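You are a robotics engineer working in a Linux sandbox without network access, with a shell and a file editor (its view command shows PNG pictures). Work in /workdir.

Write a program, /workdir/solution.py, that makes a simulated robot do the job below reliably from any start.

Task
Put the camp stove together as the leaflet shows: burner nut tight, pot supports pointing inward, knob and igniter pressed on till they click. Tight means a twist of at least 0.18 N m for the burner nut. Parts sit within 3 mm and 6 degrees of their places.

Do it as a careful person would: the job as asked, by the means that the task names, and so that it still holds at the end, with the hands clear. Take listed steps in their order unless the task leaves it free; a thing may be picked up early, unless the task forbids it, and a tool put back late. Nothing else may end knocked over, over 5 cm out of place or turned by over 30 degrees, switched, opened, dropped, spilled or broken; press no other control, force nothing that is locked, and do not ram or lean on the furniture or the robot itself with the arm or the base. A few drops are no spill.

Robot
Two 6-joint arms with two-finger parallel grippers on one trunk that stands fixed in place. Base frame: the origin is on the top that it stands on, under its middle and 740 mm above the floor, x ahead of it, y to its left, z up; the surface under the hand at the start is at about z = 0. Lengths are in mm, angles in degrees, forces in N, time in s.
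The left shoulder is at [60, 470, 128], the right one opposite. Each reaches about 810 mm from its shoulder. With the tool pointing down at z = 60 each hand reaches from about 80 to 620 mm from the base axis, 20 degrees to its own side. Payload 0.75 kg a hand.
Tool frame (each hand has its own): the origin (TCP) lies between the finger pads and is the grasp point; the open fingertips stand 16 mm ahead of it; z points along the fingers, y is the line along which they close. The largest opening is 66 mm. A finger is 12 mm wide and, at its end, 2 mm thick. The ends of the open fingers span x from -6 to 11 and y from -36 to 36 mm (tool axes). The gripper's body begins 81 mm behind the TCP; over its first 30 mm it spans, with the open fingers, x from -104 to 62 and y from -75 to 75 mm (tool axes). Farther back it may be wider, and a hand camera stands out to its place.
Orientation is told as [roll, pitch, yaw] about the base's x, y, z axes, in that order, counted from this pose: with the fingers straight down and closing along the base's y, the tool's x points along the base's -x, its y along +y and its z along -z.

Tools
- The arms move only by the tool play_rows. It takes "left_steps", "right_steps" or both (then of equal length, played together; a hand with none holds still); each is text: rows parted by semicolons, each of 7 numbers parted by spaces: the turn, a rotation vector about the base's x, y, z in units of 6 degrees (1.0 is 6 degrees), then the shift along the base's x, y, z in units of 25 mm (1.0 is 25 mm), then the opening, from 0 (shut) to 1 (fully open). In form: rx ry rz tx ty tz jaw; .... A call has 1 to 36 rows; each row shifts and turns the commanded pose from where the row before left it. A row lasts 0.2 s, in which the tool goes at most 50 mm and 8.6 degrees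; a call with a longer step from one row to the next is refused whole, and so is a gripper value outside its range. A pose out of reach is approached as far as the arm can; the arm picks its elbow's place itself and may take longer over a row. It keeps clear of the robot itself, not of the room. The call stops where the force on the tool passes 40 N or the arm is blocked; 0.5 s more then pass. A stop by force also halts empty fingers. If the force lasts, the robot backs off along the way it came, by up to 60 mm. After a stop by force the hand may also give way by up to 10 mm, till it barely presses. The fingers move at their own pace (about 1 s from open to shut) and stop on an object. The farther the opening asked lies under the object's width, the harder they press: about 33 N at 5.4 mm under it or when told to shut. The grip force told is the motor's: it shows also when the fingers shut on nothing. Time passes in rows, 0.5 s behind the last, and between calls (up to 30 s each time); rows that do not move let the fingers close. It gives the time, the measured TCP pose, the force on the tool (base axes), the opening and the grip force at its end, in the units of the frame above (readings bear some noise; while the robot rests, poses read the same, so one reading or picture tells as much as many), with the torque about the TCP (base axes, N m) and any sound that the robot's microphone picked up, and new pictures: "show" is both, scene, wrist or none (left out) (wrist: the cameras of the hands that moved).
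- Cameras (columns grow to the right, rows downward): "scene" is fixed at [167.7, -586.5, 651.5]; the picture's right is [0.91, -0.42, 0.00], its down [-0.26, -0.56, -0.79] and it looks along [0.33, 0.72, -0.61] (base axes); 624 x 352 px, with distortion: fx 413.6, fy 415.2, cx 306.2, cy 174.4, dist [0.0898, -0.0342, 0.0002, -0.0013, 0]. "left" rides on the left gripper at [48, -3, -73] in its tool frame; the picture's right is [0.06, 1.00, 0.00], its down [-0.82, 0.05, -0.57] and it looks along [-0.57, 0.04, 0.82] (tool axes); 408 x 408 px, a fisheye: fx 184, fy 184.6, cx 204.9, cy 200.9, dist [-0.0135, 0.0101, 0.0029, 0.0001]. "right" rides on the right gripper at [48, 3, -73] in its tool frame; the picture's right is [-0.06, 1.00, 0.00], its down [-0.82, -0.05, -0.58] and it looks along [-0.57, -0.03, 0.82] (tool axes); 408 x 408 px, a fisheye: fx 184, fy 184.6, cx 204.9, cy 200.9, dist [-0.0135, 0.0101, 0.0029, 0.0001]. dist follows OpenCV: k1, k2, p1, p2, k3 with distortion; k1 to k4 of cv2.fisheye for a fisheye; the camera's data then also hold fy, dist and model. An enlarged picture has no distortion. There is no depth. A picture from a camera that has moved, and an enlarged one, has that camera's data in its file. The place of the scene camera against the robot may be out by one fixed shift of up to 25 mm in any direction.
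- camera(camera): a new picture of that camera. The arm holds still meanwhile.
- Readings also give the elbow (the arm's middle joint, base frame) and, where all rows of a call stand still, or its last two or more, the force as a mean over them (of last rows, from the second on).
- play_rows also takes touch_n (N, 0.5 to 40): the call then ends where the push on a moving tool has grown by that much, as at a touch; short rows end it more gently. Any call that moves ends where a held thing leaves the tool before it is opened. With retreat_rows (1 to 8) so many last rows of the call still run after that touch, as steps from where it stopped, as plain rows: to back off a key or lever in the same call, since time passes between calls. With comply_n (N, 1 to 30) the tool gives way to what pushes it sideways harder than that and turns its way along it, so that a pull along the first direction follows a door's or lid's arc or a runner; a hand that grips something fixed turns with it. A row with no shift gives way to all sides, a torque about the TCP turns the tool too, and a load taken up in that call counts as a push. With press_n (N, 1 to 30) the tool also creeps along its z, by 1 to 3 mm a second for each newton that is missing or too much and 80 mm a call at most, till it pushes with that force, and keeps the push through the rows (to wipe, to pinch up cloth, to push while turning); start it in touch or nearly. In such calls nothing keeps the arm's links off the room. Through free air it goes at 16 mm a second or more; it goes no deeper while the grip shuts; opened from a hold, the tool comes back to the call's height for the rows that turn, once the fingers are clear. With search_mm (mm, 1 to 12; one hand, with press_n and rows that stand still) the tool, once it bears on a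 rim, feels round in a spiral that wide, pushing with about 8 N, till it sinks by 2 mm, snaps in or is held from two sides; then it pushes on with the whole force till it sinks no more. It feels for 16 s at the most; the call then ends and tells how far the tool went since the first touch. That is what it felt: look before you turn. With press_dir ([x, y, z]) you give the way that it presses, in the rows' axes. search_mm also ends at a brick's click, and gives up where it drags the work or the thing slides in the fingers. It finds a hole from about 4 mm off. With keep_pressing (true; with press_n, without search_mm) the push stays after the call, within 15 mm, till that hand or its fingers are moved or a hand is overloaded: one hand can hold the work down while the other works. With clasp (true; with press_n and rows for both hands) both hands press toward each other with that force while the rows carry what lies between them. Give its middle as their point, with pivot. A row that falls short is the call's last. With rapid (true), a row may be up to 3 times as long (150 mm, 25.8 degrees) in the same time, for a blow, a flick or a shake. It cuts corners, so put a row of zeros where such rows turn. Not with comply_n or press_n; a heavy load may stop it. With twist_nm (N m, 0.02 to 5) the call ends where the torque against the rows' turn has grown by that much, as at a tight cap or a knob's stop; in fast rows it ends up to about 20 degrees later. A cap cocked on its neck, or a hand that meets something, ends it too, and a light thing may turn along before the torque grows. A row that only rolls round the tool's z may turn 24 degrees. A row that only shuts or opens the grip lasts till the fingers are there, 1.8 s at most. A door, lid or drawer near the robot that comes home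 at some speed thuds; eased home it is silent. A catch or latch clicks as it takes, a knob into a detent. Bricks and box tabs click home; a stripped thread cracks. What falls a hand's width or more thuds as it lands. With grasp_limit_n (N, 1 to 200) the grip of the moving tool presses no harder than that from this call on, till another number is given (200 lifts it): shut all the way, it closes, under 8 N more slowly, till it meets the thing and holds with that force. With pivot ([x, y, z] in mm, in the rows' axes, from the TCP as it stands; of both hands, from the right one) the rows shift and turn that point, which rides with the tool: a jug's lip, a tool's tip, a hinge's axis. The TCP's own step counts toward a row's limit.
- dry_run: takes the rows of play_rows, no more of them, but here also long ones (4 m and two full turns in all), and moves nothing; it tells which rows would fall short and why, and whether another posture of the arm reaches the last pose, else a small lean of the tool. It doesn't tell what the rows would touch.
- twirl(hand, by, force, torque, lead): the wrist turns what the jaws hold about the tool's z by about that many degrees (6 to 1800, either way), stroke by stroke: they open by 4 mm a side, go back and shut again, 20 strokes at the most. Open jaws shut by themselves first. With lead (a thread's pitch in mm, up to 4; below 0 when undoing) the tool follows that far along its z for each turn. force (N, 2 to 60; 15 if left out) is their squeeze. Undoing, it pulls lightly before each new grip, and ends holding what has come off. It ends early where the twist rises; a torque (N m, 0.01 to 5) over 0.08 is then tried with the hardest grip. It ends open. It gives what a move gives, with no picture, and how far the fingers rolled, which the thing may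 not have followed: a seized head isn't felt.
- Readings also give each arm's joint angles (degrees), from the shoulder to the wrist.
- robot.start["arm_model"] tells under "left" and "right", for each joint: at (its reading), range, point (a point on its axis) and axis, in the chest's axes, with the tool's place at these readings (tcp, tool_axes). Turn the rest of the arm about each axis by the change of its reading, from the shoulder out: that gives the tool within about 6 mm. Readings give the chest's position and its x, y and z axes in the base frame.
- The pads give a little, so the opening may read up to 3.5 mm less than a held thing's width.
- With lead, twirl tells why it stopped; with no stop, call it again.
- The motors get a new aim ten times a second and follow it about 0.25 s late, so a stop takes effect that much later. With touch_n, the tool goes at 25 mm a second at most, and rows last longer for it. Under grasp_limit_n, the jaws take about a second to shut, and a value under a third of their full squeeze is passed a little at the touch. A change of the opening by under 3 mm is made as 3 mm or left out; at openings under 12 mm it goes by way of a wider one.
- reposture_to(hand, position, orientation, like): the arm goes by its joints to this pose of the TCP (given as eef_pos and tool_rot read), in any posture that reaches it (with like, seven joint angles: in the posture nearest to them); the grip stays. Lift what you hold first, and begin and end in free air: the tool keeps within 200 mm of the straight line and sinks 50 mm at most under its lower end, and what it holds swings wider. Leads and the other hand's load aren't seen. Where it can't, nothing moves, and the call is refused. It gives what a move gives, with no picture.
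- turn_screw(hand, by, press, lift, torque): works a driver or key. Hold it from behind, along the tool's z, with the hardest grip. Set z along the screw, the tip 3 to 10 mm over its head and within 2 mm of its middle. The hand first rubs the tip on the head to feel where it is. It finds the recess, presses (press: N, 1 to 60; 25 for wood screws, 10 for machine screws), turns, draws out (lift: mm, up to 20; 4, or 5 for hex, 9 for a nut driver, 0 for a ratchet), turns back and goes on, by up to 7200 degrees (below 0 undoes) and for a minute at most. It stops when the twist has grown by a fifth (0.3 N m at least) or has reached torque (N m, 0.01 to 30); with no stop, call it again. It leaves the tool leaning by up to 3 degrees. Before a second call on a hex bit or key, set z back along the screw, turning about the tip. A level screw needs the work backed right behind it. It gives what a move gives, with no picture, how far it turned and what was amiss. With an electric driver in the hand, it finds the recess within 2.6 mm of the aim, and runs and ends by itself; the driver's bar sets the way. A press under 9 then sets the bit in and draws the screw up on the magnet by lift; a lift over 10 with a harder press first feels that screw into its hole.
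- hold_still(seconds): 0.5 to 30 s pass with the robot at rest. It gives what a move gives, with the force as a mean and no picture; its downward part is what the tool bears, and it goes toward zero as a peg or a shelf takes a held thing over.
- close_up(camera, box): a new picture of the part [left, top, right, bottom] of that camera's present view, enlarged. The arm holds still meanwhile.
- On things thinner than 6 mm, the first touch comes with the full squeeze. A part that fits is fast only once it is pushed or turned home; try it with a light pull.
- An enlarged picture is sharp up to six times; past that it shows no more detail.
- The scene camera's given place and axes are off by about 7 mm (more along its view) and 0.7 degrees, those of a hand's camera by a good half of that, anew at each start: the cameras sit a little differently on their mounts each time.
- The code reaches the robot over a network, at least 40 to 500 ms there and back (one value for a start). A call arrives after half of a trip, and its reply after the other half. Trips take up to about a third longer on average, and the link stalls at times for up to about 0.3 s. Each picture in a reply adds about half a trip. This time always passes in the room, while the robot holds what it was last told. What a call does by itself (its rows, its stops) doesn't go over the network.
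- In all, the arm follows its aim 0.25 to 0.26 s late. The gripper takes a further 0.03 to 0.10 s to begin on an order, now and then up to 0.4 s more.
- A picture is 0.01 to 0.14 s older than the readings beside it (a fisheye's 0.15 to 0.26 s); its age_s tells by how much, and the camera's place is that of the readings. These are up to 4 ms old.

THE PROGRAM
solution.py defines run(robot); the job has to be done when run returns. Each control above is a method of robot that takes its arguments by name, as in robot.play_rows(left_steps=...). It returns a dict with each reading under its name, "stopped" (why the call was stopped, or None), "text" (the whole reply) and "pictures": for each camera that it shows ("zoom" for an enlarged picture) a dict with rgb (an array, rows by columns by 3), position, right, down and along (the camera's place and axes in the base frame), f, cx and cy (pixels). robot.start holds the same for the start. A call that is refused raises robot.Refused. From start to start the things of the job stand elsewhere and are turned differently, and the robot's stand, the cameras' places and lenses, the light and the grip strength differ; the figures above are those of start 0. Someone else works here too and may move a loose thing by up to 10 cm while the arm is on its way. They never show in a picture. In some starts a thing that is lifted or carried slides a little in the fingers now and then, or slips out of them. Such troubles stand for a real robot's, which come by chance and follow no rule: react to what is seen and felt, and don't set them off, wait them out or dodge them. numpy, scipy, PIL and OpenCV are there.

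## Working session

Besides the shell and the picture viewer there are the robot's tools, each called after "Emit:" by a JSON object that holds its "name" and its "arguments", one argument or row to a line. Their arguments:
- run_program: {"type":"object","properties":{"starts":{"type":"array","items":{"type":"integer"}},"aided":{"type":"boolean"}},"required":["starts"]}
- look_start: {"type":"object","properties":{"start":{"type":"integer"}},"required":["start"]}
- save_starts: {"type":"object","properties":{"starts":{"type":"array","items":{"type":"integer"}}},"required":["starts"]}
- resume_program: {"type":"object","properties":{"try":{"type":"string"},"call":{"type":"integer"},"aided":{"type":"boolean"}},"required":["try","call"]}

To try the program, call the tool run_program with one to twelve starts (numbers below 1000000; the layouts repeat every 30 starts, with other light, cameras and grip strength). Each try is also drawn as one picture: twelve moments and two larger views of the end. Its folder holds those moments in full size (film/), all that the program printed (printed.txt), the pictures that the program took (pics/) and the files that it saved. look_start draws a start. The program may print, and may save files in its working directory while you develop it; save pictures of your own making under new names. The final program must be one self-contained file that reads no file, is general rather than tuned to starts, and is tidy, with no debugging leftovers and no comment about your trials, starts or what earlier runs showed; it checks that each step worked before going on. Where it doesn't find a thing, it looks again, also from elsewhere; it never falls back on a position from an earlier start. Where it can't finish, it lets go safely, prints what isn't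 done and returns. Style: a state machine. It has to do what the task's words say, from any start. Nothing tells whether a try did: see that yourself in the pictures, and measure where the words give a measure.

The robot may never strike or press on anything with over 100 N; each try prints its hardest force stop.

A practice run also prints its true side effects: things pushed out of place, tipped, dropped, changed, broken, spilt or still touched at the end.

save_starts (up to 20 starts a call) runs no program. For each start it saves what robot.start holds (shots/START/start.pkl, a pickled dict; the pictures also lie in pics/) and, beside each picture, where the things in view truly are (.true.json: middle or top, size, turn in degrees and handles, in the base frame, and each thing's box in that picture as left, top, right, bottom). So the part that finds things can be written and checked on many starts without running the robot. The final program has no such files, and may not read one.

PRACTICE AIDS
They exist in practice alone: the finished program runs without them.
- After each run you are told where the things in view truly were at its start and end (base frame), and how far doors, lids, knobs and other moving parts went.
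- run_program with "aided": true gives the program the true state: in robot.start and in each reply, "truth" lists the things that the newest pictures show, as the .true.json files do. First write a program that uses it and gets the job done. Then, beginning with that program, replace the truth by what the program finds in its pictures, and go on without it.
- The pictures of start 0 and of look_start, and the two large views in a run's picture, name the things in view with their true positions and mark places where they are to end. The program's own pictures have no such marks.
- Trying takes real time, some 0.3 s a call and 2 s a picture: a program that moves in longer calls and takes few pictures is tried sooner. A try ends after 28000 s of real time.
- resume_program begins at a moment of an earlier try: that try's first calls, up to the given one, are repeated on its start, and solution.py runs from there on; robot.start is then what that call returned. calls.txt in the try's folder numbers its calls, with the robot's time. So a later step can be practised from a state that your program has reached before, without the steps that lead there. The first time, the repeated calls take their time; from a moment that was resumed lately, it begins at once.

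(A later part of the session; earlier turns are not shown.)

```bash
cd /workdir; ls; wc -l src/*; cat src/70_job*
```

```text
an0.py
an1.py
an2.py
an3.py
an4.py
an5.py
an6.py
an7.py
an8.py
build.py
calls.py
collect.py
dev
dims.py
ed.py
kin0.py
lay.py
lib0.py
lib1.py
maps.py
mont.py
moves.py
off.py
old
pics
psim.py
replay.py
runs
shots
snap.py
solution.py
src
src_013
start0
sv.py
t
taps.py
vw.py
  135 src/10_geometry.py
  310 src/20_shapes.py
  271 src/30_vision.py
  254 src/40_arm.py
  236 src/50_scene.py
  382 src/60_planner.py
  450 src/70_job.py
 2038 total
# ----------------------------------------------------------------- the job

TIGHT = 0.27            # N m: the twist that is asked for, and a margin for the wrist's friction
MOST_ATTEMPTS = 16      # plans for one step
MOST_ROUNDS = 5         # searches of the whole table for one thing
MOST_STROKES = 14       # of the wrist on the nut
MOST_TAPS = 24          # on a seat's mouth, with a new look after every third

# Places for looking over the table: x, y toward the arm's own side, and tilt.
LOOKOUTS = [(230, 110, -10), (340, 110, 0), (400, 110, 20), (400, 320, 20), (340, 320, 0), (230, 320, -10)]
# How they are varied from one round to the next: x, y, z and yaw.
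ROUNDS = [(0, 0, 250, 0), (-50, -70, 215, 0), (-20, 70, 230, -35), (-60, 0, 280, 35), (0, -40, 190, -20)]
# Views of the stove that show an arm's errors: how much nearer, how far round, z, yaw and tilt.
CALIBRATION_VIEWS = [(110, 0, 230, 0, 0), (0, 0, 170, 0, 0), (130, 0, 150, 0, 20),
                     (0, -3, 150, 110, 0), (0, 3, 150, -110, 0)]


class State(Enum):
    PREPARE = auto()
    PLAN = auto()
    SURVEY = auto()
    CALIBRATE = auto()
    GRIP = auto()
    LIFT = auto()
    APPROACH = auto()
    ALIGN = auto()
    TAP = auto()
    LOWER = auto()
    SET_DOWN = auto()
    DRAG = auto()
    RUN_DOWN = auto()
    REWIND = auto()
    TIGHTEN = auto()
    PRESS = auto()
    CHECK = auto()
    RECOVER = auto()
    FINISH = auto()
    DONE = auto()


class Job:
    """The state machine. Each state is a method of its name that gives the next state or raises Trouble."""

    def __init__(self, robot):
        self.link = Link(robot)
        self.arms = [Arm(self.link, side) for side in ("left", "right")]
        self.scene = Scene()
        self.planner = Planner(self.scene, self.arms)
        self.arm = self.arms[0]     # the one at work; the other one is parked
        self.prepared = self.calibrated = self.inspected = False
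        self.move = None
        self.work = None            # the state that follows the grip
        self.goal = None            # the held part's pose on its seat, as the arm at work sees it
        self.drift = np.zeros(3)    # how far the hand tends to stray on its way down to the seat
        self.attempts = self.rounds = self.checks = self.taps = self.strokes = self.pulls = 0

    def run(self):
        state = State.PREPARE
        while state is not State.DONE:
            try:
                state = getattr(self, state.name.lower())()
            except Trouble as trouble:
                print(f"{state.name.lower()}: {trouble}")
                state = {State.RECOVER: State.PLAN, State.FINISH: State.DONE}.get(state, State.RECOVER)
        undone = [part.shape.name for part in self.scene.parts if not part.home]
        print(f"Not done: {', '.join(undone)}." if undone else "The stove is put together.")

    # What several states share

    def park(self, arm, ahead=0):
        point = np.array([280 + ahead, 430 * arm.sign, 230])
        arm.follow(self.planner.route(arm, shift(*point) @ pointing_down(arm.azimuth(point))), rest=3)

    def travel(self, arm, pose):
        if arm is not self.arm:
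            self.park(self.arm)
            self.arm = arm
        arm.follow(self.planner.route(arm, pose), rest=3)

    def hover(self, arm, pose):
        """Goes to the height for travel over a pose."""
        self.travel(arm, self.planner.ascent(arm, pose)[-1])

    def holds(self, piece):
        return max(piece.shape.width - 4.5, 2.0) < self.arm.width < piece.shape.width + 2

    def let_go(self, piece):
        self.arm.relax()
        self.arm.set_jaw(opening_for(piece.shape))
        self.hover(self.arm, self.arm.pose)

    def raised(self, height):
        """The tool's pose with the held part at this height over its seat."""
        return self.goal @ shift(z=height) @ inverse(self.move.piece.place)

    def held_height(self):
        """How far the held part is above its seat."""
        part = self.move.piece
        if not self.holds(part):
            raise Trouble(f"the {part.shape.name} slipped out")
        return origin(inverse(self.goal) @ part.pose)[2]

    def see_held(self, reach):
        if not self.holds(self.move.piece) or not self.scene.see_in_hand(self.arm, self.move.piece, reach):
            raise Trouble(f"the {self.move.piece.shape.name} is not made out in the fingers")

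    @staticmethod
    def vantage(arm, point, nearer, aside, height, yaw, tilt):
        """A pose for looking at a point of the table, well short of where the leaflet may stand."""
        distance = np.clip(length((point - arm.shoulder)[:2]) - nearer, 190, 530)
        outward = about_y(-max(distance - 460, 0) / 3.5)     # a leaning hand reaches farther
        pose = (standing(*arm.shoulder[:2], arm.azimuth(point) + aside) @ shift(distance, 0, height)
                @ outward @ pointing_down(yaw, tilt))
        pose[0, 3] = min(pose[0, 3], 400)
        return pose

    def lookouts(self, wanted):
        """Arms and their poses for a search: first where the wanted things were last, then all over the table."""
        for piece in wanted:
            if piece.place is not None:
                point = origin(piece.pose)
                arm = min(self.arms, key=lambda arm: length(point - arm.shoulder) + 120 * (arm is not self.arm))
                yield arm, self.vantage(arm, point, *CALIBRATION_VIEWS[0])
        dx, dy, z, yaw = ROUNDS[self.rounds % len(ROUNDS)]
        for arm in sorted(self.arms, key=lambda arm: arm is not self.arm):
            for x, y, tilt in LOOKOUTS:
                yield arm, shift(x + dx, (y + dy) * arm.sign, z) @ pointing_down(yaw * arm.sign, tilt)

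    # The states

    def prepare(self):
        """Parks the arms and finds out where their cameras sit."""
        for arm in self.arms:
            arm.jaw = OPENING
            self.park(arm, ahead=(0, 70, -70)[self.attempts % 3])
        for arm in self.arms:
            arm.find_fingers()
        self.prepared = True
        return State.PLAN

    def plan(self):
        """Decides what comes next."""
        scene = self.scene
        self.move = self.goal = None
        self.attempts += 1
        if self.attempts > MOST_ATTEMPTS or self.rounds >= MOST_ROUNDS:
            return State.FINISH
        if not self.prepared:
            return State.PREPARE
        if not self.calibrated:
            return State.SURVEY if scene.stove.lost else State.CALIBRATE
        if scene.due() is None and not self.inspected:
            self.inspected = True
            for part in scene.parts[scene.parts.index(scene.nut):-1]:
                part.home = False
        part = scene.due()
        if part is None:
            return State.FINISH
        needed = [scene.stove, part] + [scene.block] * (part.carrier is scene.block)
        if any(piece in needed or self.rounds < 2 for piece in scene.missing()):
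            return State.SURVEY
        if part.firm:
            return State.CHECK
        self.move = self.planner.next_move(part)
        if self.move is None:
            if part.loose:
                part.lose()
            raise Trouble(f"no hand can bring the {part.shape.name} home")
        if self.move.put is None:
            self.work = State.RUN_DOWN if part is scene.nut else State.PRESS
        elif self.move.piece is scene.stove or self.move.piece.seat:
            self.work = State.DRAG
        else:
            self.work = State.LIFT
        self.taps = self.strokes = self.pulls = 0
        self.drift = np.zeros(3)
        return State.LIFT if isinstance(self.move.piece.carrier, Arm) else State.GRIP

    def survey(self):
        """Looks over the table for what is missing; before the calibration, for the stove alone."""
        scene = self.scene

        def wanted():
            return [piece for piece in scene.missing() if self.calibrated or piece is scene.stove]

        views = []
        for arm, pose in self.lookouts(wanted()):
            if arm.slack(pose) > 0:
                self.travel(arm, pose)
                views.append(arm.look())
                for piece in wanted():
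                    if piece.lost:
                        scene.seek(views[-1], piece)
            if not wanted() and not (self.calibrated and scene.leaflet.lost):
                break
        if self.calibrated and scene.leaflet.lost:
            scene.find_leaflet(views)
        self.rounds = self.rounds + 1 if wanted() else 0
        return State.PLAN

    def calibrate(self):
        """Shows each camera the stove from several sides, to learn where its arm truly is."""
        stove = self.scene.stove
        calibration = Calibration(self.arms, stove.pose)
        for arm in self.arms:
            sightings = 0
            for numbers in CALIBRATION_VIEWS:
                self.travel(arm, self.vantage(arm, origin(stove.pose), *numbers))
                spotted = None if sightings else self.scene.spot_stove(arm.look(), calibration.place[2:])
                view, match = self.scene.sight_stove(arm, stove.pose if spotted is None else spotted)
                if match.share > GOOD_SHARE:
                    sightings += 1
                    calibration.add(view, match)
                stove.ride(None, standing(*calibration.place))
            if sightings < len(CALIBRATION_VIEWS) - 1 or calibration.misfit > 8:
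                stove.lose()
                raise Trouble("the stove is not where it was")
        self.calibrated = True
        return State.PLAN

    def grip(self):
        """Takes hold of the move's piece, looking at it from above and again from close by."""
        piece, stance = self.move.piece, self.move.take
        arm, hold = stance.arm, stance.spin @ inverse(stance.grip.held)
        arm.jaw = OPENING
        self.hover(arm, stance.tool)
        pose = self.scene.locate(arm, piece, 14, swivel=8)
        arm.jaw = opening_for(piece.shape)
        self.travel(arm, shift(z=piece.shape.bite + 9) @ pose @ hold)
        pose = self.scene.locate(arm, piece, 4, swivel=3)
        arm.glide(pose @ hold, step=5, rest=2)
        self.shut_on(piece, pose @ hold)
        if self.work is State.LIFT:
            held = inverse(arm.pose) @ pose @ stance.spin
            held[1, 3] -= carry(held, origin(inverse(stance.grip.held) @ FINGERTIPS))[1]
            piece.ride(arm, arm.pose @ held)
        return self.work

    def shut_on(self, piece, tool):
        self.arm.settle(tool, across=0.8)
        self.arm.set_jaw(0)
        if not self.holds(piece):
            raise Trouble(f"the fingers did not shut on the {piece.shape.name}")

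    def lift(self):
        """Lifts the part, slowly at first, and sees how it sits in the fingers."""
        arm, part = self.move.take.arm, self.move.piece
        if arm is self.arm and origin(part.pose)[2] < 40:
            arm.glide(shift(z=24) @ arm.pose, step=4, rest=0)
        self.hover(arm, arm.pose)
        if self.move.seat or not part.misses:
            self.see_held(5)
        return State.APPROACH if self.move.seat else State.SET_DOWN

    def aim_at_seat(self, stove):
        self.goal = stove @ self.move.seat.pose @ self.move.put.spin

    def approach(self):
        """Carries the part over its seat."""
        scene, entry = self.scene, self.move.seat.entry
        self.aim_at_seat(scene.stove.pose)
        self.hover(self.arm, self.raised(entry + 4))
        self.aim_at_seat(scene.locate(self.arm, scene.stove, 12, swivel=6))
        self.see_held(3)
        self.travel(self.arm, self.raised(entry + 9))
        return State.ALIGN

    def align(self):
        """Looks at the seat and the held part from close by."""
        self.aim_at_seat(self.scene.locate(self.arm, self.scene.stove, 4, swivel=0))
        self.see_held(3)
        return State.TAP

    def tap(self):
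        """Lowers the part gently into the seat's mouth; where it meets the rim instead, it is raised again."""
        arm, part, seat = self.arm, self.move.piece, self.move.seat
        if self.taps >= MOST_TAPS:
            raise Trouble(f"the {part.shape.name} does not go in")
        # Later taps spread out, mostly along the camera's view, in which it judges worst.
        spread = 0.45 * np.sqrt(max(self.taps - 3, 0)) * about_z(137.5 * self.taps)[:3, 0] * (1.6, 0.5, 0)
        target = self.goal[:3, :3] @ spread
        self.taps += 1
        aside, inside = shift(*target - self.drift), max(seat.entry - 3.5, seat.perch + 1.8)
        arm.settle(aside @ self.raised(seat.entry + 3.5), part.place, across=0.7, height=2.0)
        height = np.inf
        for depth in (3, 7, 11):
            arm.glide(aside @ self.raised(max(seat.entry - depth, seat.perch - 1)), step=2.5, rest=2, touching=True)
            before, height = height, self.held_height()
            if height < inside:
                return State.LOWER
            if before - height < 0.8 or (height > seat.entry - 1.2 and arm.push > 4.5):
                break
        self.drift = 0.9 * self.drift + (0.35, 0.35, 0) * (origin(part.pose) - origin(self.goal) - target)
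        arm.glide(shift(*target - self.drift) @ self.raised(seat.entry + 4), step=3, rest=2)
        return State.TAP if self.taps % 3 else State.ALIGN

    def lower(self):
        """Lets the part down onto its seat in stages. If it sticks, or slides in the fingers, it is drawn off."""
        arm, part, seat = self.arm, self.move.piece, self.move.seat
        snaps, before, height = self.link.snaps, np.inf, self.held_height()
        while seat.perch + 2 < height < before - 4:
            stage = arm.line(self.raised(height), self.raised(max(height - 11, seat.perch - 1)), 5)
            arm.follow(stage, rest=2, touching=True)
            before, height = height, self.held_height()
        for force in (3, 8):
            arm.press(self.raised(max(seat.perch - 1, self.held_height() - 3)), part.place, force)
            if self.held_height() < seat.perch + 2:
                break
        hand_height = self.held_height()
        self.scene.see_in_hand(arm, part, 3)
        if self.held_height() > min(seat.entry - 1.8, seat.perch + 5):
            arm.relax()
            arm.glide(shift(z=seat.entry + 9 - min(hand_height, self.held_height())) @ arm.pose, step=3, rest=2)
            self.taps += 3
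            return State.ALIGN
        part.put_on(self.scene.stove, seat, seat.perch)
        part.firm = not seat.perch or self.link.snaps > snaps
        if not part.firm and part is not self.scene.nut and abs(self.move.take.grip.tilt) <= 30:
            return State.PRESS
        self.let_go(part)
        return State.PLAN

    def set_down(self):
        """Puts the part down on a free place of the table."""
        arm, part = self.arm, self.move.piece
        target = self.move.put.tool @ self.move.take.grip.held
        tool = target @ inverse(part.place)
        self.travel(arm, shift(z=14) @ tool)
        arm.glide(shift(z=-2) @ tool, step=3, rest=2, touching=True)
        arm.press(shift(z=-2) @ tool, part.place, 2)
        part.ride(None, target @ inverse(self.move.put.spin))
        self.let_go(part)
        return State.PLAN

    def drag(self):
        """Slides the stove over the table, holding it by its post or nut."""
        arm, stove = self.arm, self.scene.stove
        start, way = arm.pose, origin(self.move.put.tool) - origin(self.move.take.tool)
        path = arm.line(start, shift(*way) @ start, 8)
        arm.follow([joints + arm.strain(joints, FINGERTIPS, 2 * unit(way)) for joints in path], rest=3, touching=True)
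        stove.slide_to(shift(*origin(arm.pose) - origin(start)) @ stove.pose)
        self.let_go(self.move.piece)
        self.scene.locate(arm, stove, 10, swivel=27)
        return State.PLAN

    def run_down(self):
        """One stroke of the wrist on the nut; it ends early where the nut comes to bear."""
        arm, nut = self.arm, self.scene.nut
        arm.press(arm.pose, FINGERTIPS, 5)
        bears = arm.roll(WIND, 10 if nut.clearance < 2.2 else 18, twist_nm=0.08)["stopped"]
        self.work = State.TIGHTEN if bears else State.RUN_DOWN
        return State.REWIND

    def rewind(self):
        """Opens, turns the wrist back and takes the nut anew."""
        arm, nut = self.arm, self.scene.nut
        self.strokes += 1
        if self.strokes > MOST_STROKES:
            raise Trouble("the burner nut does not get tight")
        arm.relax()
        arm.set_jaw(opening_for(NUT))
        arm.roll(-WIND, 22)
        self.scene.locate(arm, self.scene.stove, 4, swivel=27 if nut.clearance < 3 else 9)
        centre = origin(self.scene.locate(arm, nut, 3, swivel=0, carrier_too=False))
        self.goal = standing(*centre[:2], bearing(-arm.pose[:3, 0]), centre[2])
        self.shut_on(nut, self.goal @ inverse((PULL_GRIP if self.work is State.TIGHTEN else SPIN_GRIP).held))
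        return self.work

    def tighten(self):
        """Pulls the nut tight by the wrist's torque. The hand bears down so that the stove does not turn along."""
        arm, nut = self.arm, self.scene.nut
        arm.press(arm.pose, FINGERTIPS, min(11 + 2 * self.pulls, 17))
        self.pulls += 1
        farthest = arm.joints[5] + 32
        while arm.twist < TIGHT and arm.aim[5] < farthest:
            arm.roll(arm.aim[5] + np.clip((TIGHT - arm.twist) / 0.02, 2, 5))
        clear_of_disc = origin(inverse(self.goal) @ arm.pose @ FINGERTIPS)[2] > 1.3
        nut.firm = arm.twist >= TIGHT and clear_of_disc
        if not nut.firm:
            self.work = State.TIGHTEN if arm.twist > TIGHT / 2 else State.RUN_DOWN
            return State.REWIND
        self.let_go(nut)
        self.scene.locate(arm, self.scene.stove, 6, swivel=27)
        return State.PLAN

    def press(self):
        """Pushes a part home on its seat, harder and harder till it clicks if it is one that does."""
        arm, part = self.arm, self.move.piece
        start, snaps = arm.pose, self.link.snaps
        for force in (8, 14, 19, 24, 28, 31) if part.seat.perch else (6, 10):
            sunk = origin(arm.pose)[2] - origin(start)[2]
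            if arm.press(shift(z=sunk - 1) @ start, FINGERTIPS, force)["stopped"] or self.link.snaps > snaps:
                break
        part.firm = not part.seat.perch or self.link.snaps > snaps
        if not part.firm:
            raise Trouble(f"the {part.shape.name} did not click")
        self.let_go(part)
        return State.PLAN

    def check(self):
        """Looks whether the part that is due sits as it should."""
        part = self.scene.due()
        viewpoints = self.planner.viewpoints(part, self.arm)
        if not viewpoints:
            raise Trouble(f"no camera gets near the {part.shape.name}")
        arm, tool = viewpoints[3 * self.checks % len(viewpoints)]
        self.checks += 1
        arm.jaw = OPENING
        self.hover(arm, tool)
        stove = self.scene.locate(arm, self.scene.stove, 8, swivel=6)
        miss = inverse(stove @ part.seat.pose) @ self.scene.locate_on(arm, part, stove)
        if length(carry(miss, (0, 0, part.shape.height))[:2]) > 2.8 or origin(miss)[2] > 2.8 or lean(miss) > 5:
            part.firm = False
            raise Trouble(f"the {part.shape.name} does not sit right")
        part.home = True
        self.attempts = self.checks = 0
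        return State.PLAN

    def recover(self):
        """Finds out what the hand still holds. A part that is in its seat is left there."""
        arm, move, scene = self.arm, self.move, self.scene
        if move:
            self.planner.failures.append(move.put if move.piece.carrier is arm else move.take)
        for part in scene.riders(arm):
            place = None if self.goal is None else origin(inverse(self.goal) @ part.pose)
            if place is not None and length(place[:2]) < 4 and place[2] < move.seat.entry - 3:
                part.put_on(scene.stove, move.seat, move.seat.perch)
            elif not self.holds(part):
                part.lose()
        arm.relax()
        if not scene.riders(arm) and arm.jaw == 0:
            arm.set_jaw(opening_for(move.piece.shape) if move else OPENING)
        arm.glide(self.planner.ascent(arm, arm.pose)[1], step=6, rest=0)
        self.hover(arm, arm.pose)
        return State.PLAN

    def finish(self):
        """Puts down what is still held and takes the hands clear."""
        for arm in self.arms:
            for part in self.scene.riders(arm):
                self.hover(arm, arm.pose)
                self.move = self.planner.relay(part)
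                if self.move:
                    self.set_down()
        self.park(self.arm)
        return State.DONE


def run(robot):
    Job(robot).run()
```

```bash
cd /workdir; cat src/10_geometry* src/20_shapes*
```

```text
"""Puts a camp stove together with two arms, guided by the hand cameras.

Lengths are in mm and angles in degrees. A pose is a 4 x 4 matrix in the robot's
base frame unless its name says otherwise.
"""
from dataclasses import dataclass, replace
from enum import Enum, IntEnum, auto
from functools import cache, cached_property
from itertools import pairwise

import cv2
import numpy as np
from scipy.ndimage import map_coordinates
from scipy.optimize import least_squares
from scipy.spatial.transform import Rotation


class Trouble(Exception):
    """A step did not work out."""


# ---------------------------------------------------------------- geometry

def shift(x=0.0, y=0.0, z=0.0):
    pose = np.eye(4)
    pose[:3, 3] = x, y, z
    return pose


def about_y(angle):
    c, s = np.cos(np.radians(angle)), np.sin(np.radians(angle))
    return np.array([[c, 0, s, 0], [0, 1, 0, 0], [-s, 0, c, 0], [0, 0, 0, 1]])


def about_z(angle):
    c, s = np.cos(np.radians(angle)), np.sin(np.radians(angle))
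    return np.array([[c, -s, 0, 0], [s, c, 0, 0], [0, 0, 1, 0], [0, 0, 0, 1]])


def from_vector(vector):
    """The pose of a rotation vector and a shift, given as six numbers."""
    pose = shift(*vector[3:])
    pose[:3, :3] = Rotation.from_rotvec(np.radians(vector[:3])).as_matrix()
    return pose


def to_vector(pose):
    return np.r_[np.degrees(Rotation.from_matrix(pose[:3, :3]).as_rotvec()), pose[:3, 3]]


def inverse(pose):
    result = np.eye(4)
    result[:3, :3] = pose[:3, :3].T
    result[:3, 3] = -pose[:3, :3].T @ pose[:3, 3]
    return result


def carry(pose, points):
    """Points of the pose's own frame, told in the frame that the pose is given in."""
    return np.asarray(points, float) @ pose[:3, :3].T + pose[:3, 3]


def origin(pose):
    return pose[:3, 3]


def length(vectors):
    return np.linalg.norm(vectors, axis=-1)


def unit(vectors):
    return vectors / np.maximum(length(vectors), 1e-9)[..., None]


def bearing(vector):
    return np.degrees(np.arctan2(vector[1], vector[0]))


def wrap(angle):
    return (angle + 180) % 360 - 180


def lean(pose):
    """How far the pose's z axis is from upright."""
    return np.degrees(np.arccos(np.clip(pose[2, 2], -1, 1)))


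def angle_between(poses, pose):
    """How far each of the poses is turned against one pose."""
    return np.degrees(np.arccos(np.clip(((poses[..., :3, :3] * pose[:3, :3]).sum((-1, -2)) - 1) / 2, -1, 1)))


def turned_about(point, rotation, pose):
    """The pose, turned by a rotation vector about a point."""
    return from_vector(np.r_[rotation, point]) @ shift(*-np.asarray(point)) @ pose


def standing(x, y, yaw=0.0, z=0.0):
    return shift(x, y, z) @ about_z(yaw)


def pointing_down(yaw, tilt=0.0):
    """A tool whose camera looks toward yaw and whose fingers are raised that way by tilt."""
    return about_z(yaw) @ about_y(180 - tilt)


# -------------------------------------------------------------- kinematics

UPPER_ARM, ELBOW_SET, FOREARM, HAND = 300.0, 60.0, 300.0, 200.0
# Narrower than the joints' ranges: a stretched arm or a straight wrist moves badly.
JOINT_LOW = np.array([-170.0, -95.0, 33.0, -150.0, 12.0, -172.0])
JOINT_HIGH = np.array([170.0, 68.0, 160.0, 150.0, 121.0, 172.0])


def forward(shoulder, q):
    return (shift(*shoulder) @ about_z(q[0]) @ about_y(q[1]) @ shift(ELBOW_SET, 0, UPPER_ARM)
            @ about_y(q[2]) @ shift(z=FOREARM)
            @ about_z(q[3]) @ about_y(q[4]) @ about_z(q[5]) @ shift(z=HAND))


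def backward(shoulder, poses):
    """The joint angles of one or many tool poses, elbow up; the arm is straight if it is too far."""
    x, y, z = np.moveaxis(poses[..., :3, 3] - HAND * poses[..., :3, 2] - shoulder, -1, 0)
    upper, kink = np.hypot(UPPER_ARM, ELBOW_SET), np.arctan2(ELBOW_SET, UPPER_ARM)
    bend = np.arccos(np.clip((x * x + y * y + z * z - upper ** 2 - FOREARM ** 2) / (2 * upper * FOREARM), -1, 1))
    turn = np.arctan2(y, x)
    rise = np.arctan2(np.hypot(x, y), z) - np.arctan2(FOREARM * np.sin(bend), upper + FOREARM * np.cos(bend))
    side = np.stack([-np.sin(turn), np.cos(turn), 0 * turn], -1)
    along = np.stack([np.cos(turn) * np.sin(rise + bend), np.sin(turn) * np.sin(rise + bend), np.cos(rise + bend)], -1)
    hand = np.stack([np.cross(side, along), side, along], -2) @ poses[..., :3, :3]
    return np.degrees(np.stack([turn, rise - kink, bend + kink, np.arctan2(hand[..., 1, 2], hand[..., 0, 2]),
                                np.arccos(np.clip(hand[..., 2, 2], -1, 1)),
                                np.arctan2(hand[..., 2, 1], -hand[..., 2, 0])], -1))


# ------------------------------------------------------------ solids and edges

@dataclass(frozen=True)
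class Solid:
    """A box between two corners in its pose's frame, or the upright cylinder within that box."""
    low: np.ndarray
    high: np.ndarray
    round: bool
    pose: np.ndarray

    def moved(self, pose):
        return replace(self, pose=pose @ self.pose)

    def distance(self, points):
        points = carry(inverse(self.pose), points)
        gaps = np.maximum(self.low - points, points - self.high)
        if self.round:
            gaps = np.stack([length(points[..., :2]) - self.high[0], gaps[..., 2]], -1)
        return length(np.maximum(gaps, 0)) + np.minimum(gaps.max(-1), 0)

    def hides(self, points, eye, margin):
        """Which points the solid, grown by the margin, hides from the eye."""
        points, eye = carry(inverse(self.pose), points), carry(inverse(self.pose), eye)
        ray = np.where(np.abs(eye - points) < 1e-6, 1e-6, eye - points)
        enter, leave = np.sort([(self.low - margin - points) / ray, (self.high + margin - points) / ray], axis=0)
        enter, leave = np.maximum(enter.max(1), 0), np.minimum(leave.min(1), 1)
        if not self.round:
            return enter < leave
        nearest = np.clip(-(points * ray)[:, :2].sum(1) / (ray[:, :2] ** 2).sum(1), enter, leave)
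        return (enter < leave) & (length((points + nearest[:, None] * ray)[:, :2]) < self.high[0] + margin)


def box(low, high):
    return Solid(np.array(low, float), np.array(high, float), False, np.eye(4))


def cylinder(radius, low, high, x=0.0, y=0.0):
    return Solid(np.array([-radius, -radius, low]), np.array([radius, radius, high]), True, shift(x, y))


def footprint(solids, height):
    """Gives a function that tells how far points of the table lie outside the solids' cut at this height."""
    return lambda points: np.min([solid.distance(points + (0, 0, height)) for solid in solids], axis=0)


def unhidden(points, eye, solids, margin):
    seen = np.ones(len(points), bool)
    for solid in solids:
        seen &= ~solid.hides(points, eye, margin)
    return seen


# What an edge's inner side has more of than its outer side, as red, green, blue.
ANY, WHITER, GREENER = np.zeros(3), np.array([0.4, 0.4, 0.8]), np.array([-1.2, 1.0, 0.2])
DARKER, YELLOWER, BLUER = np.full(3, -0.6), np.array([0.9, 0.4, 0]), np.array([-0.8, 0, 1.3])


def edge_line(start, end, count, inward=(0, 0, 0), contrast=ANY):
    """Edge samples, one to a row: place, direction, inner side and contrast."""
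    start, end = np.array(start, float), np.array(end, float)
    along = 0.1 + 0.8 * (np.arange(count) + 0.5) / count
    return np.c_[start + along[:, None] * (end - start),
                 np.tile(np.r_[unit(end - start), unit(np.array(inward, float)), contrast], (count, 1))]


def edge_arc(centre, radius, count, contrast=ANY, first=0.0, last=360.0):
    angle = np.radians(np.linspace(first, last, count, endpoint=False))
    out = np.c_[np.cos(angle), np.sin(angle), 0 * angle]
    return np.c_[centre + radius * out, np.cross([0, 0, 1], out), -out, np.tile(contrast, (count, 1))]


def edge_rectangle(half_x, half_y, counts, contrast):
    edges = []
    for s in (1, -1):
        edges.append(edge_line((-half_x, s * half_y, 0), (half_x, s * half_y, 0), counts[0], (0, -s, 0), contrast))
        edges.append(edge_line((s * half_x, -half_y, 0), (s * half_x, half_y, 0), counts[1], (-s, 0, 0), contrast))
    return np.vstack(edges)


def carry_edges(pose, edges):
    turn = pose[:3, :3].T
    return np.c_[carry(pose, edges[:, :3]), edges[:, 3:6] @ turn, edges[:, 6:9] @ turn, edges[:, 9:]]


# ---------------------------------------------------------------- the hand

# The fingertips' middle and end in the tool frame, and the widest opening.
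TIP_X, TIP_Z, OPENING = 3.5, 16.0, 66.0
FINGERTIPS = shift(TIP_X, 0, TIP_Z)


def finger_corners(width, side):
    """A finger's outline as its camera sees it, from its back over the tip to its far edge."""
    corners = np.array([(8.76, 10.8, -4), (4.97, 1.38, TIP_Z), (4.97, -0.07, TIP_Z),
                        (-4.96, -0.07, TIP_Z), (-12, 1.87, -4)])
    return (corners + (TIP_X, width / 2, 0)) * (1, side, 1)


def finger_edges(width):
    edges = []
    for side in (1, -1):
        back, outer, near, far, flank = finger_corners(width, side)
        edges += [edge_line(back, outer, 12, (0, 0, -1), DARKER), edge_line(outer, near, 2, (0, 0, -1), DARKER),
                  edge_line(near, far, 12, (0, side, 0), DARKER), edge_line(far, flank, 12, (0, side, 0), DARKER)]
    return np.vstack(edges)


def behind_fingers(points, eye, width, margin=0.012):
    """Which points, given in the tool frame, lie in line with a finger as seen from the eye."""
    rays = unit(points - eye)
    hidden = np.zeros(len(points), bool)
    for side in (1, -1):
        corners = finger_corners(width, side) - eye
        normals = unit(np.cross(corners[:-1], corners[1:]))
        normals *= np.sign(normals @ (corners[0] + corners[-1]))[:, None]
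        hidden |= (rays @ normals.T > -margin).all(-1)
    return hidden


@cache
def hand_balls(width):
    """Balls that cover the hand at an opening: their middles in the tool frame, and their radii."""
    balls = []
    for back in (0, 5, 10, 16, 23, 31, 40, 50, 61):
        balls += [(x, side * (width / 2 + out), TIP_Z - back, 0.6 + 0.09 * back)
                  for x in np.linspace(-1.5 - 0.385 * back, 8.5 + 0.35 * back, 3)
                  for out in (0, min(2 + 0.46 * back, 26)) for side in (1, -1)]
    balls += [(x, y, z, 8) for x, z in ((-18, -68), (2, -68), (22, -68), (-18, -95), (22, -95))
              for y in np.linspace(-74, 74, 11)]
    balls += [(x, y, z, 6) for x in (44, 62) for y in (-8, 8) for z in (-70, -91)]
    balls += [(x, y, z, 8) for x in np.linspace(-33, -111, 6) for y in (-21, 0, 21) for z in (-92, -133)]
    balls += [(0, 0, z, 45) for z in (-130, -165, -200)]
    balls = np.array(balls)
    return balls[:, :3], balls[:, 3]


def opening_for(shape):
    return min(OPENING, shape.width + (12 if shape.lying else 17))


@dataclass(frozen=True, eq=False)
class Grip:
    """A way to hold a thing."""
    held: np.ndarray    # the thing's pose in the tool frame
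    tilt: float         # between the fingers and the thing's axis
    cost: float


def grip_down_to(height, tilt, yaw=0.0, cost=0.0, x=TIP_X):
    """The grip whose fingertips reach down to this height, with the thing's z axis at the tool's x."""
    inset = 5.0
    height += inset * (abs(np.cos(np.radians(tilt))) + abs(np.sin(np.radians(tilt))))
    return Grip(inverse(shift(z=height) @ pointing_down(yaw, tilt) @ shift(-x, 0, inset - TIP_Z)), tilt, cost)


# --------------------------------------------------------------- the things

class Colour(IntEnum):
    WOOD = 0
    DARK = 1
    GREY = 2
    BRASS = 3
    COPPER = 4
    RED = 5
    GREEN = 6
    HIDDEN = 7


ANY_SPIN = np.array([about_z(angle) for angle in range(0, 360, 10)])
TILTS = {0: 0.0, 10: 0.15, 20: 0.4, 30: 0.9, 40: 1.8, -15: 0.8}     # and what each costs


class Turned:
    """A round part. Its frame has the origin at the middle of its foot and z along its axis."""
    spins = ANY_SPIN

    def __init__(self, name, cylinders, circles, paint, bite, tilts=TILTS):
        """Takes its cylinders (radius, from z, to z), the circles that show as edges (radius, z), the
        colours that show on circles (colour, radius, z), and how far below its top the fingertips reach."""
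        self.name, self.cylinders, self.circles, self.paint, self.bite = name, cylinders, circles, paint, bite
        self.solids = [cylinder(*sizes) for sizes in cylinders]
        self.radius = max(radius for radius, _, _ in cylinders)
        self.height = max(high for _, _, high in cylinders)
        self.width = 2 * self.radius
        self.colour = paint[0][0]
        self.grips = [grip_down_to(self.height - bite, tilt, cost=cost) for tilt, cost in tilts.items()]
        self.landmarks = np.vstack([edge_arc((0, 0, z), self.radius, 8)[:, :3] for z in (0, self.height)])
        # How it rests on the table: a slim part on its side, another on its foot.
        self.lying = self.height > self.width
        self.rest = shift(z=self.radius) @ about_y(90) @ shift(z=-self.height / 2) if self.lying else np.eye(4)

    def edges(self, eye):
        """The edges that are seen from the eye, in the thing's frame."""
        edges = [edge_arc((0, 0, z), radius, int(14 + 2 * radius)) for radius, z in self.circles]
        for radius, low, high in self.cylinders:
            spread = np.degrees(np.arccos(min(1.0, radius / max(length(eye[:2]), 1e-6))))
            if spread > 30:
                for side in (1, -1):
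                    x, y, _ = carry(about_z(bearing(eye) + side * spread), (radius, 0, 0))
                    edges.append(edge_line((x, y, low), (x, y, high), int(2 + (high - low) / 2.5)))
        edges = np.vstack(edges)
        return edges[unhidden(edges[:, :3], eye, self.solids, -0.15)]


class Support:
    """A pot support. Its frame has the origin under its leg and its arm along -x."""
    name, width, radius, height, bite, lying = "pot support", 5.0, 30.0, 74.0, 48.0, False
    rest, spins = np.eye(4), np.eye(4)[None]
    solids = [box((-7, -2.5, 0), (7, 2.5, 72)), box((-30, -2.5, 58), (10, 2.5, 72))]
    landmarks = np.array([(7, 0, 0), (-7, 0, 0), (10, 0, 74), (-30, 0, 74)], float)
    # Held low, it does not swing in the pads. The camera sees the foot only from the side without the arm.
    grips = [grip_down_to(26, tilt, yaw, cost)
             for tilt, yaw, cost in ((0, 180, 0), (15, 180, 1.5), (-15, 180, 2), (0, 0, 4), (15, 0, 4.5))]

    def edges(self, eye):
        ridge = [(9.85, 73.9)] + [(10 - 4 * k, 74 - 1.2 * (k % 2)) for k in range(1, 10)] + [(-29.85, 73.9)]
        # From afar its top mirrors the bright ceiling; in the hand, whatever is near.
        contrast, across, along = (BLUER, 2, 3) if length(eye - (0, 0, 74)) > 85 else (ANY, 5, 1)
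        edges = [edge_line((x, -2, z), (x, 2, z), across) for x, z in ridge[1:-1]]
        edges += [edge_line((x, -2.2, z), (x, 2.2, z), 8, (-x, 0, 0), contrast) for x, z in (ridge[0], ridge[-1])]
        edges.append(edge_line((7, -2.2, 0), (7, 2.2, 0), 8))
        for y in (2.45, -2.45):
            edges += [edge_line((a[0], y, a[1]), (b[0], y, b[1]), along, (0, -y, 0), contrast)
                      for a, b in pairwise(ridge)]
            edges += [edge_line((7, y, 0), (7, y, 50), 16), edge_line((10, y, 66), (10, y, 74), 2)]
        edges = np.vstack(edges)
        return edges[unhidden(edges[:, :3], eye, self.solids, -0.3)]


class Stove:
    """The stove's base. Its frame has the origin under the burner post and the control tab along -y."""
    name, width, bite, lying = "stove base", 9.0, 25.0, False
    spins = ANY_SPIN
    radius, top, tab_side, tab_end, post_top = 80.0, 20.5, 52.0, 126.0, 85.0
    stem, hole = (28.0, -104.0, 34.0), (-30.0, -104.0, 20.5)
    sockets = [about_z(45 + 90 * k) @ shift(60, 0, 39) for k in range(4)]
    solids = ([cylinder(radius, 0, top), box((-tab_side, -tab_end, 0), (tab_side, 0, top)),
               cylinder(4.5, top, post_top), cylinder(3, top, stem[2], *stem[:2])]
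              + [box((-12, -7, -18), (12, 7, 0)).moved(socket) for socket in sockets])
    landmarks = np.vstack([edge_arc((0, 0, top), radius, 16)[:, :3],
                           [(x, -y, 20) for x in (-52, 0, 52, 64) for y in (90, 126)]])
    grips = [grip_down_to(height, tilt, cost=cost + extra)
             for height, extra in ((60, 0), (77, 2)) for tilt, cost in TILTS.items()]

    def edges(self, eye):
        side, end, top = self.tab_side, self.tab_end, self.top
        rim = np.vstack([edge_arc((0, 0, 16.8), self.radius, 50, GREENER, -45, 225),
                         edge_line((-side, -end, top), (side, -end, top), 18, (0, 1, 0), GREENER)]
                        + [edge_line((x, -66, top), (x, -end, top), 12, (-x, 0, 0), GREENER) for x in (side, -side)])
        socket = np.vstack([edge_rectangle(12, 7, (7, 4), WHITER), edge_rectangle(7.35, 2.8, (5, 2), -WHITER)])
        return np.vstack([rim, edge_arc(self.hole, 6.1, 14, DARKER), edge_arc(self.stem, 2.05, 6, YELLOWER),
                          edge_arc((0, 0, self.post_top), 3.05, 8, YELLOWER)]
                         + [carry_edges(place, socket) for place in self.sockets])


class Block:
    """The wooden block that the supports stand in. Its frame has the origin under their middle."""
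    name = "wooden block"
    solids = [box((-75, -57.5, 0), (75, 122.5, 20))]
    slots = [standing(x, y, 0 if x > 0 else 180, 6) for x in (44, -44) for y in (32.5, -32.5)]
    hole = (0, 92, 20)


class Leaflet:
    """The leaflet's stand. Its frame has the origin under the middle of its front edge and x to its back."""
    name = "leaflet"
    solids = [box((0, -210, -9), (193, 210, 4)), box((-4, -215, 0), (30, 215, 310)).moved(about_y(30))]


COLLAR = Turned("air collar", [(12, 0, 18)], [(11.65, 18), (6.17, 18), (12, 0.2)], [(Colour.BRASS, 9, 18)], 13)
GUARD = Turned("wind guard", [(29, 0, 13)], [(29, 13), (27.4, 13), (29, 0)], [(Colour.GREY, 18, 13)], 10)
HEAD = Turned("burner head", [(19, 0, 23)], [(18.7, 23), (6.2, 23), (19, 0.2)], [(Colour.COPPER, 13, 23)], 10)
DISC = Turned("flame disc", [(23, 0, 9)], [(22.75, 9), (6.17, 9), (23, 0.2)], [(Colour.DARK, 15, 9)], 7.5)
NUT = Turned("burner nut", [(13, 0, 12)], [(12.65, 12), (5.55, 12), (13, 0.2)], [(Colour.BRASS, 9, 12)], 10)
KNOB = Turned("gas knob", [(15, 0, 17), (13, 17, 19)], [(13, 19), (15, 17), (15, 0)], [(Colour.RED, 9, 19)], 15)
IGNITER = Turned("igniter", [(6, 1.5, 14), (10, 14, 27), (7, 27, 32), (6, 32, 33)],
                 [(4.5, 0), (6, 1.5), (10, 14), (10, 27), (7, 27), (7, 32), (6, 33)],
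                 [(Colour.DARK, 10, 20), (Colour.DARK, 6, 6), (Colour.COPPER, 7, 30)], 16.5,
                 {**TILTS, -45: 0.0, -40: 0.3, -90: 0.0, 90: 0.0, -70: 0.4, 110: 0.4, -110: 0.8, 70: 0.8, 130: 1.5})
SUPPORT, STOVE, BLOCK, LEAFLET = Support(), Stove(), Block(), Leaflet()
SPIN_GRIP = grip_down_to(3.8, 0, x=0.0)     # holds the nut on the wrist's axis
PULL_GRIP = grip_down_to(5.5, 0)            # holds it with the pads' whole width, well clear of the disc

TABLE = box((-70, -900, -50), (900, 900, 0))
ROBOT = [cylinder(50, 0, 55), cylinder(33, 55, 105), cylinder(22, 105, 600, -8),
         cylinder(105, 0, 25, 55, 470), cylinder(105, 0, 25, 55, -470),
         cylinder(70, 25, 170, 60, 470), cylinder(70, 25, 170, 60, -470)]


@dataclass(frozen=True, eq=False)
class Seat:
    """Where a part belongs."""
    pose: np.ndarray    # in the stove's frame
    entry: float        # how far above it the part first meets the stove
    perch: float = 0.0  # how far above it the part rests till it is screwed or clicked home


def post_seat(height, perch=0.0):
    return Seat(shift(z=height), STOVE.post_top - height, perch)


SOCKET_SEATS = [Seat(socket @ shift(z=-15), 15) for socket in STOVE.sockets]

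# The leaflet's steps: each part and the seats that it may take.
STEPS = ([(COLLAR, [post_seat(22)]), (GUARD, [post_seat(40)]), (HEAD, [post_seat(43)]), (DISC, [post_seat(66)]),
          (NUT, [post_seat(75, 6.4)])] + 4 * [(SUPPORT, SOCKET_SEATS)]
         + [(IGNITER, [Seat(shift(*STOVE.hole[:2], 7.5), 13, 1.1)]),
            (KNOB, [Seat(shift(*STOVE.stem[:2], 21), 13, 1.0)])])
```

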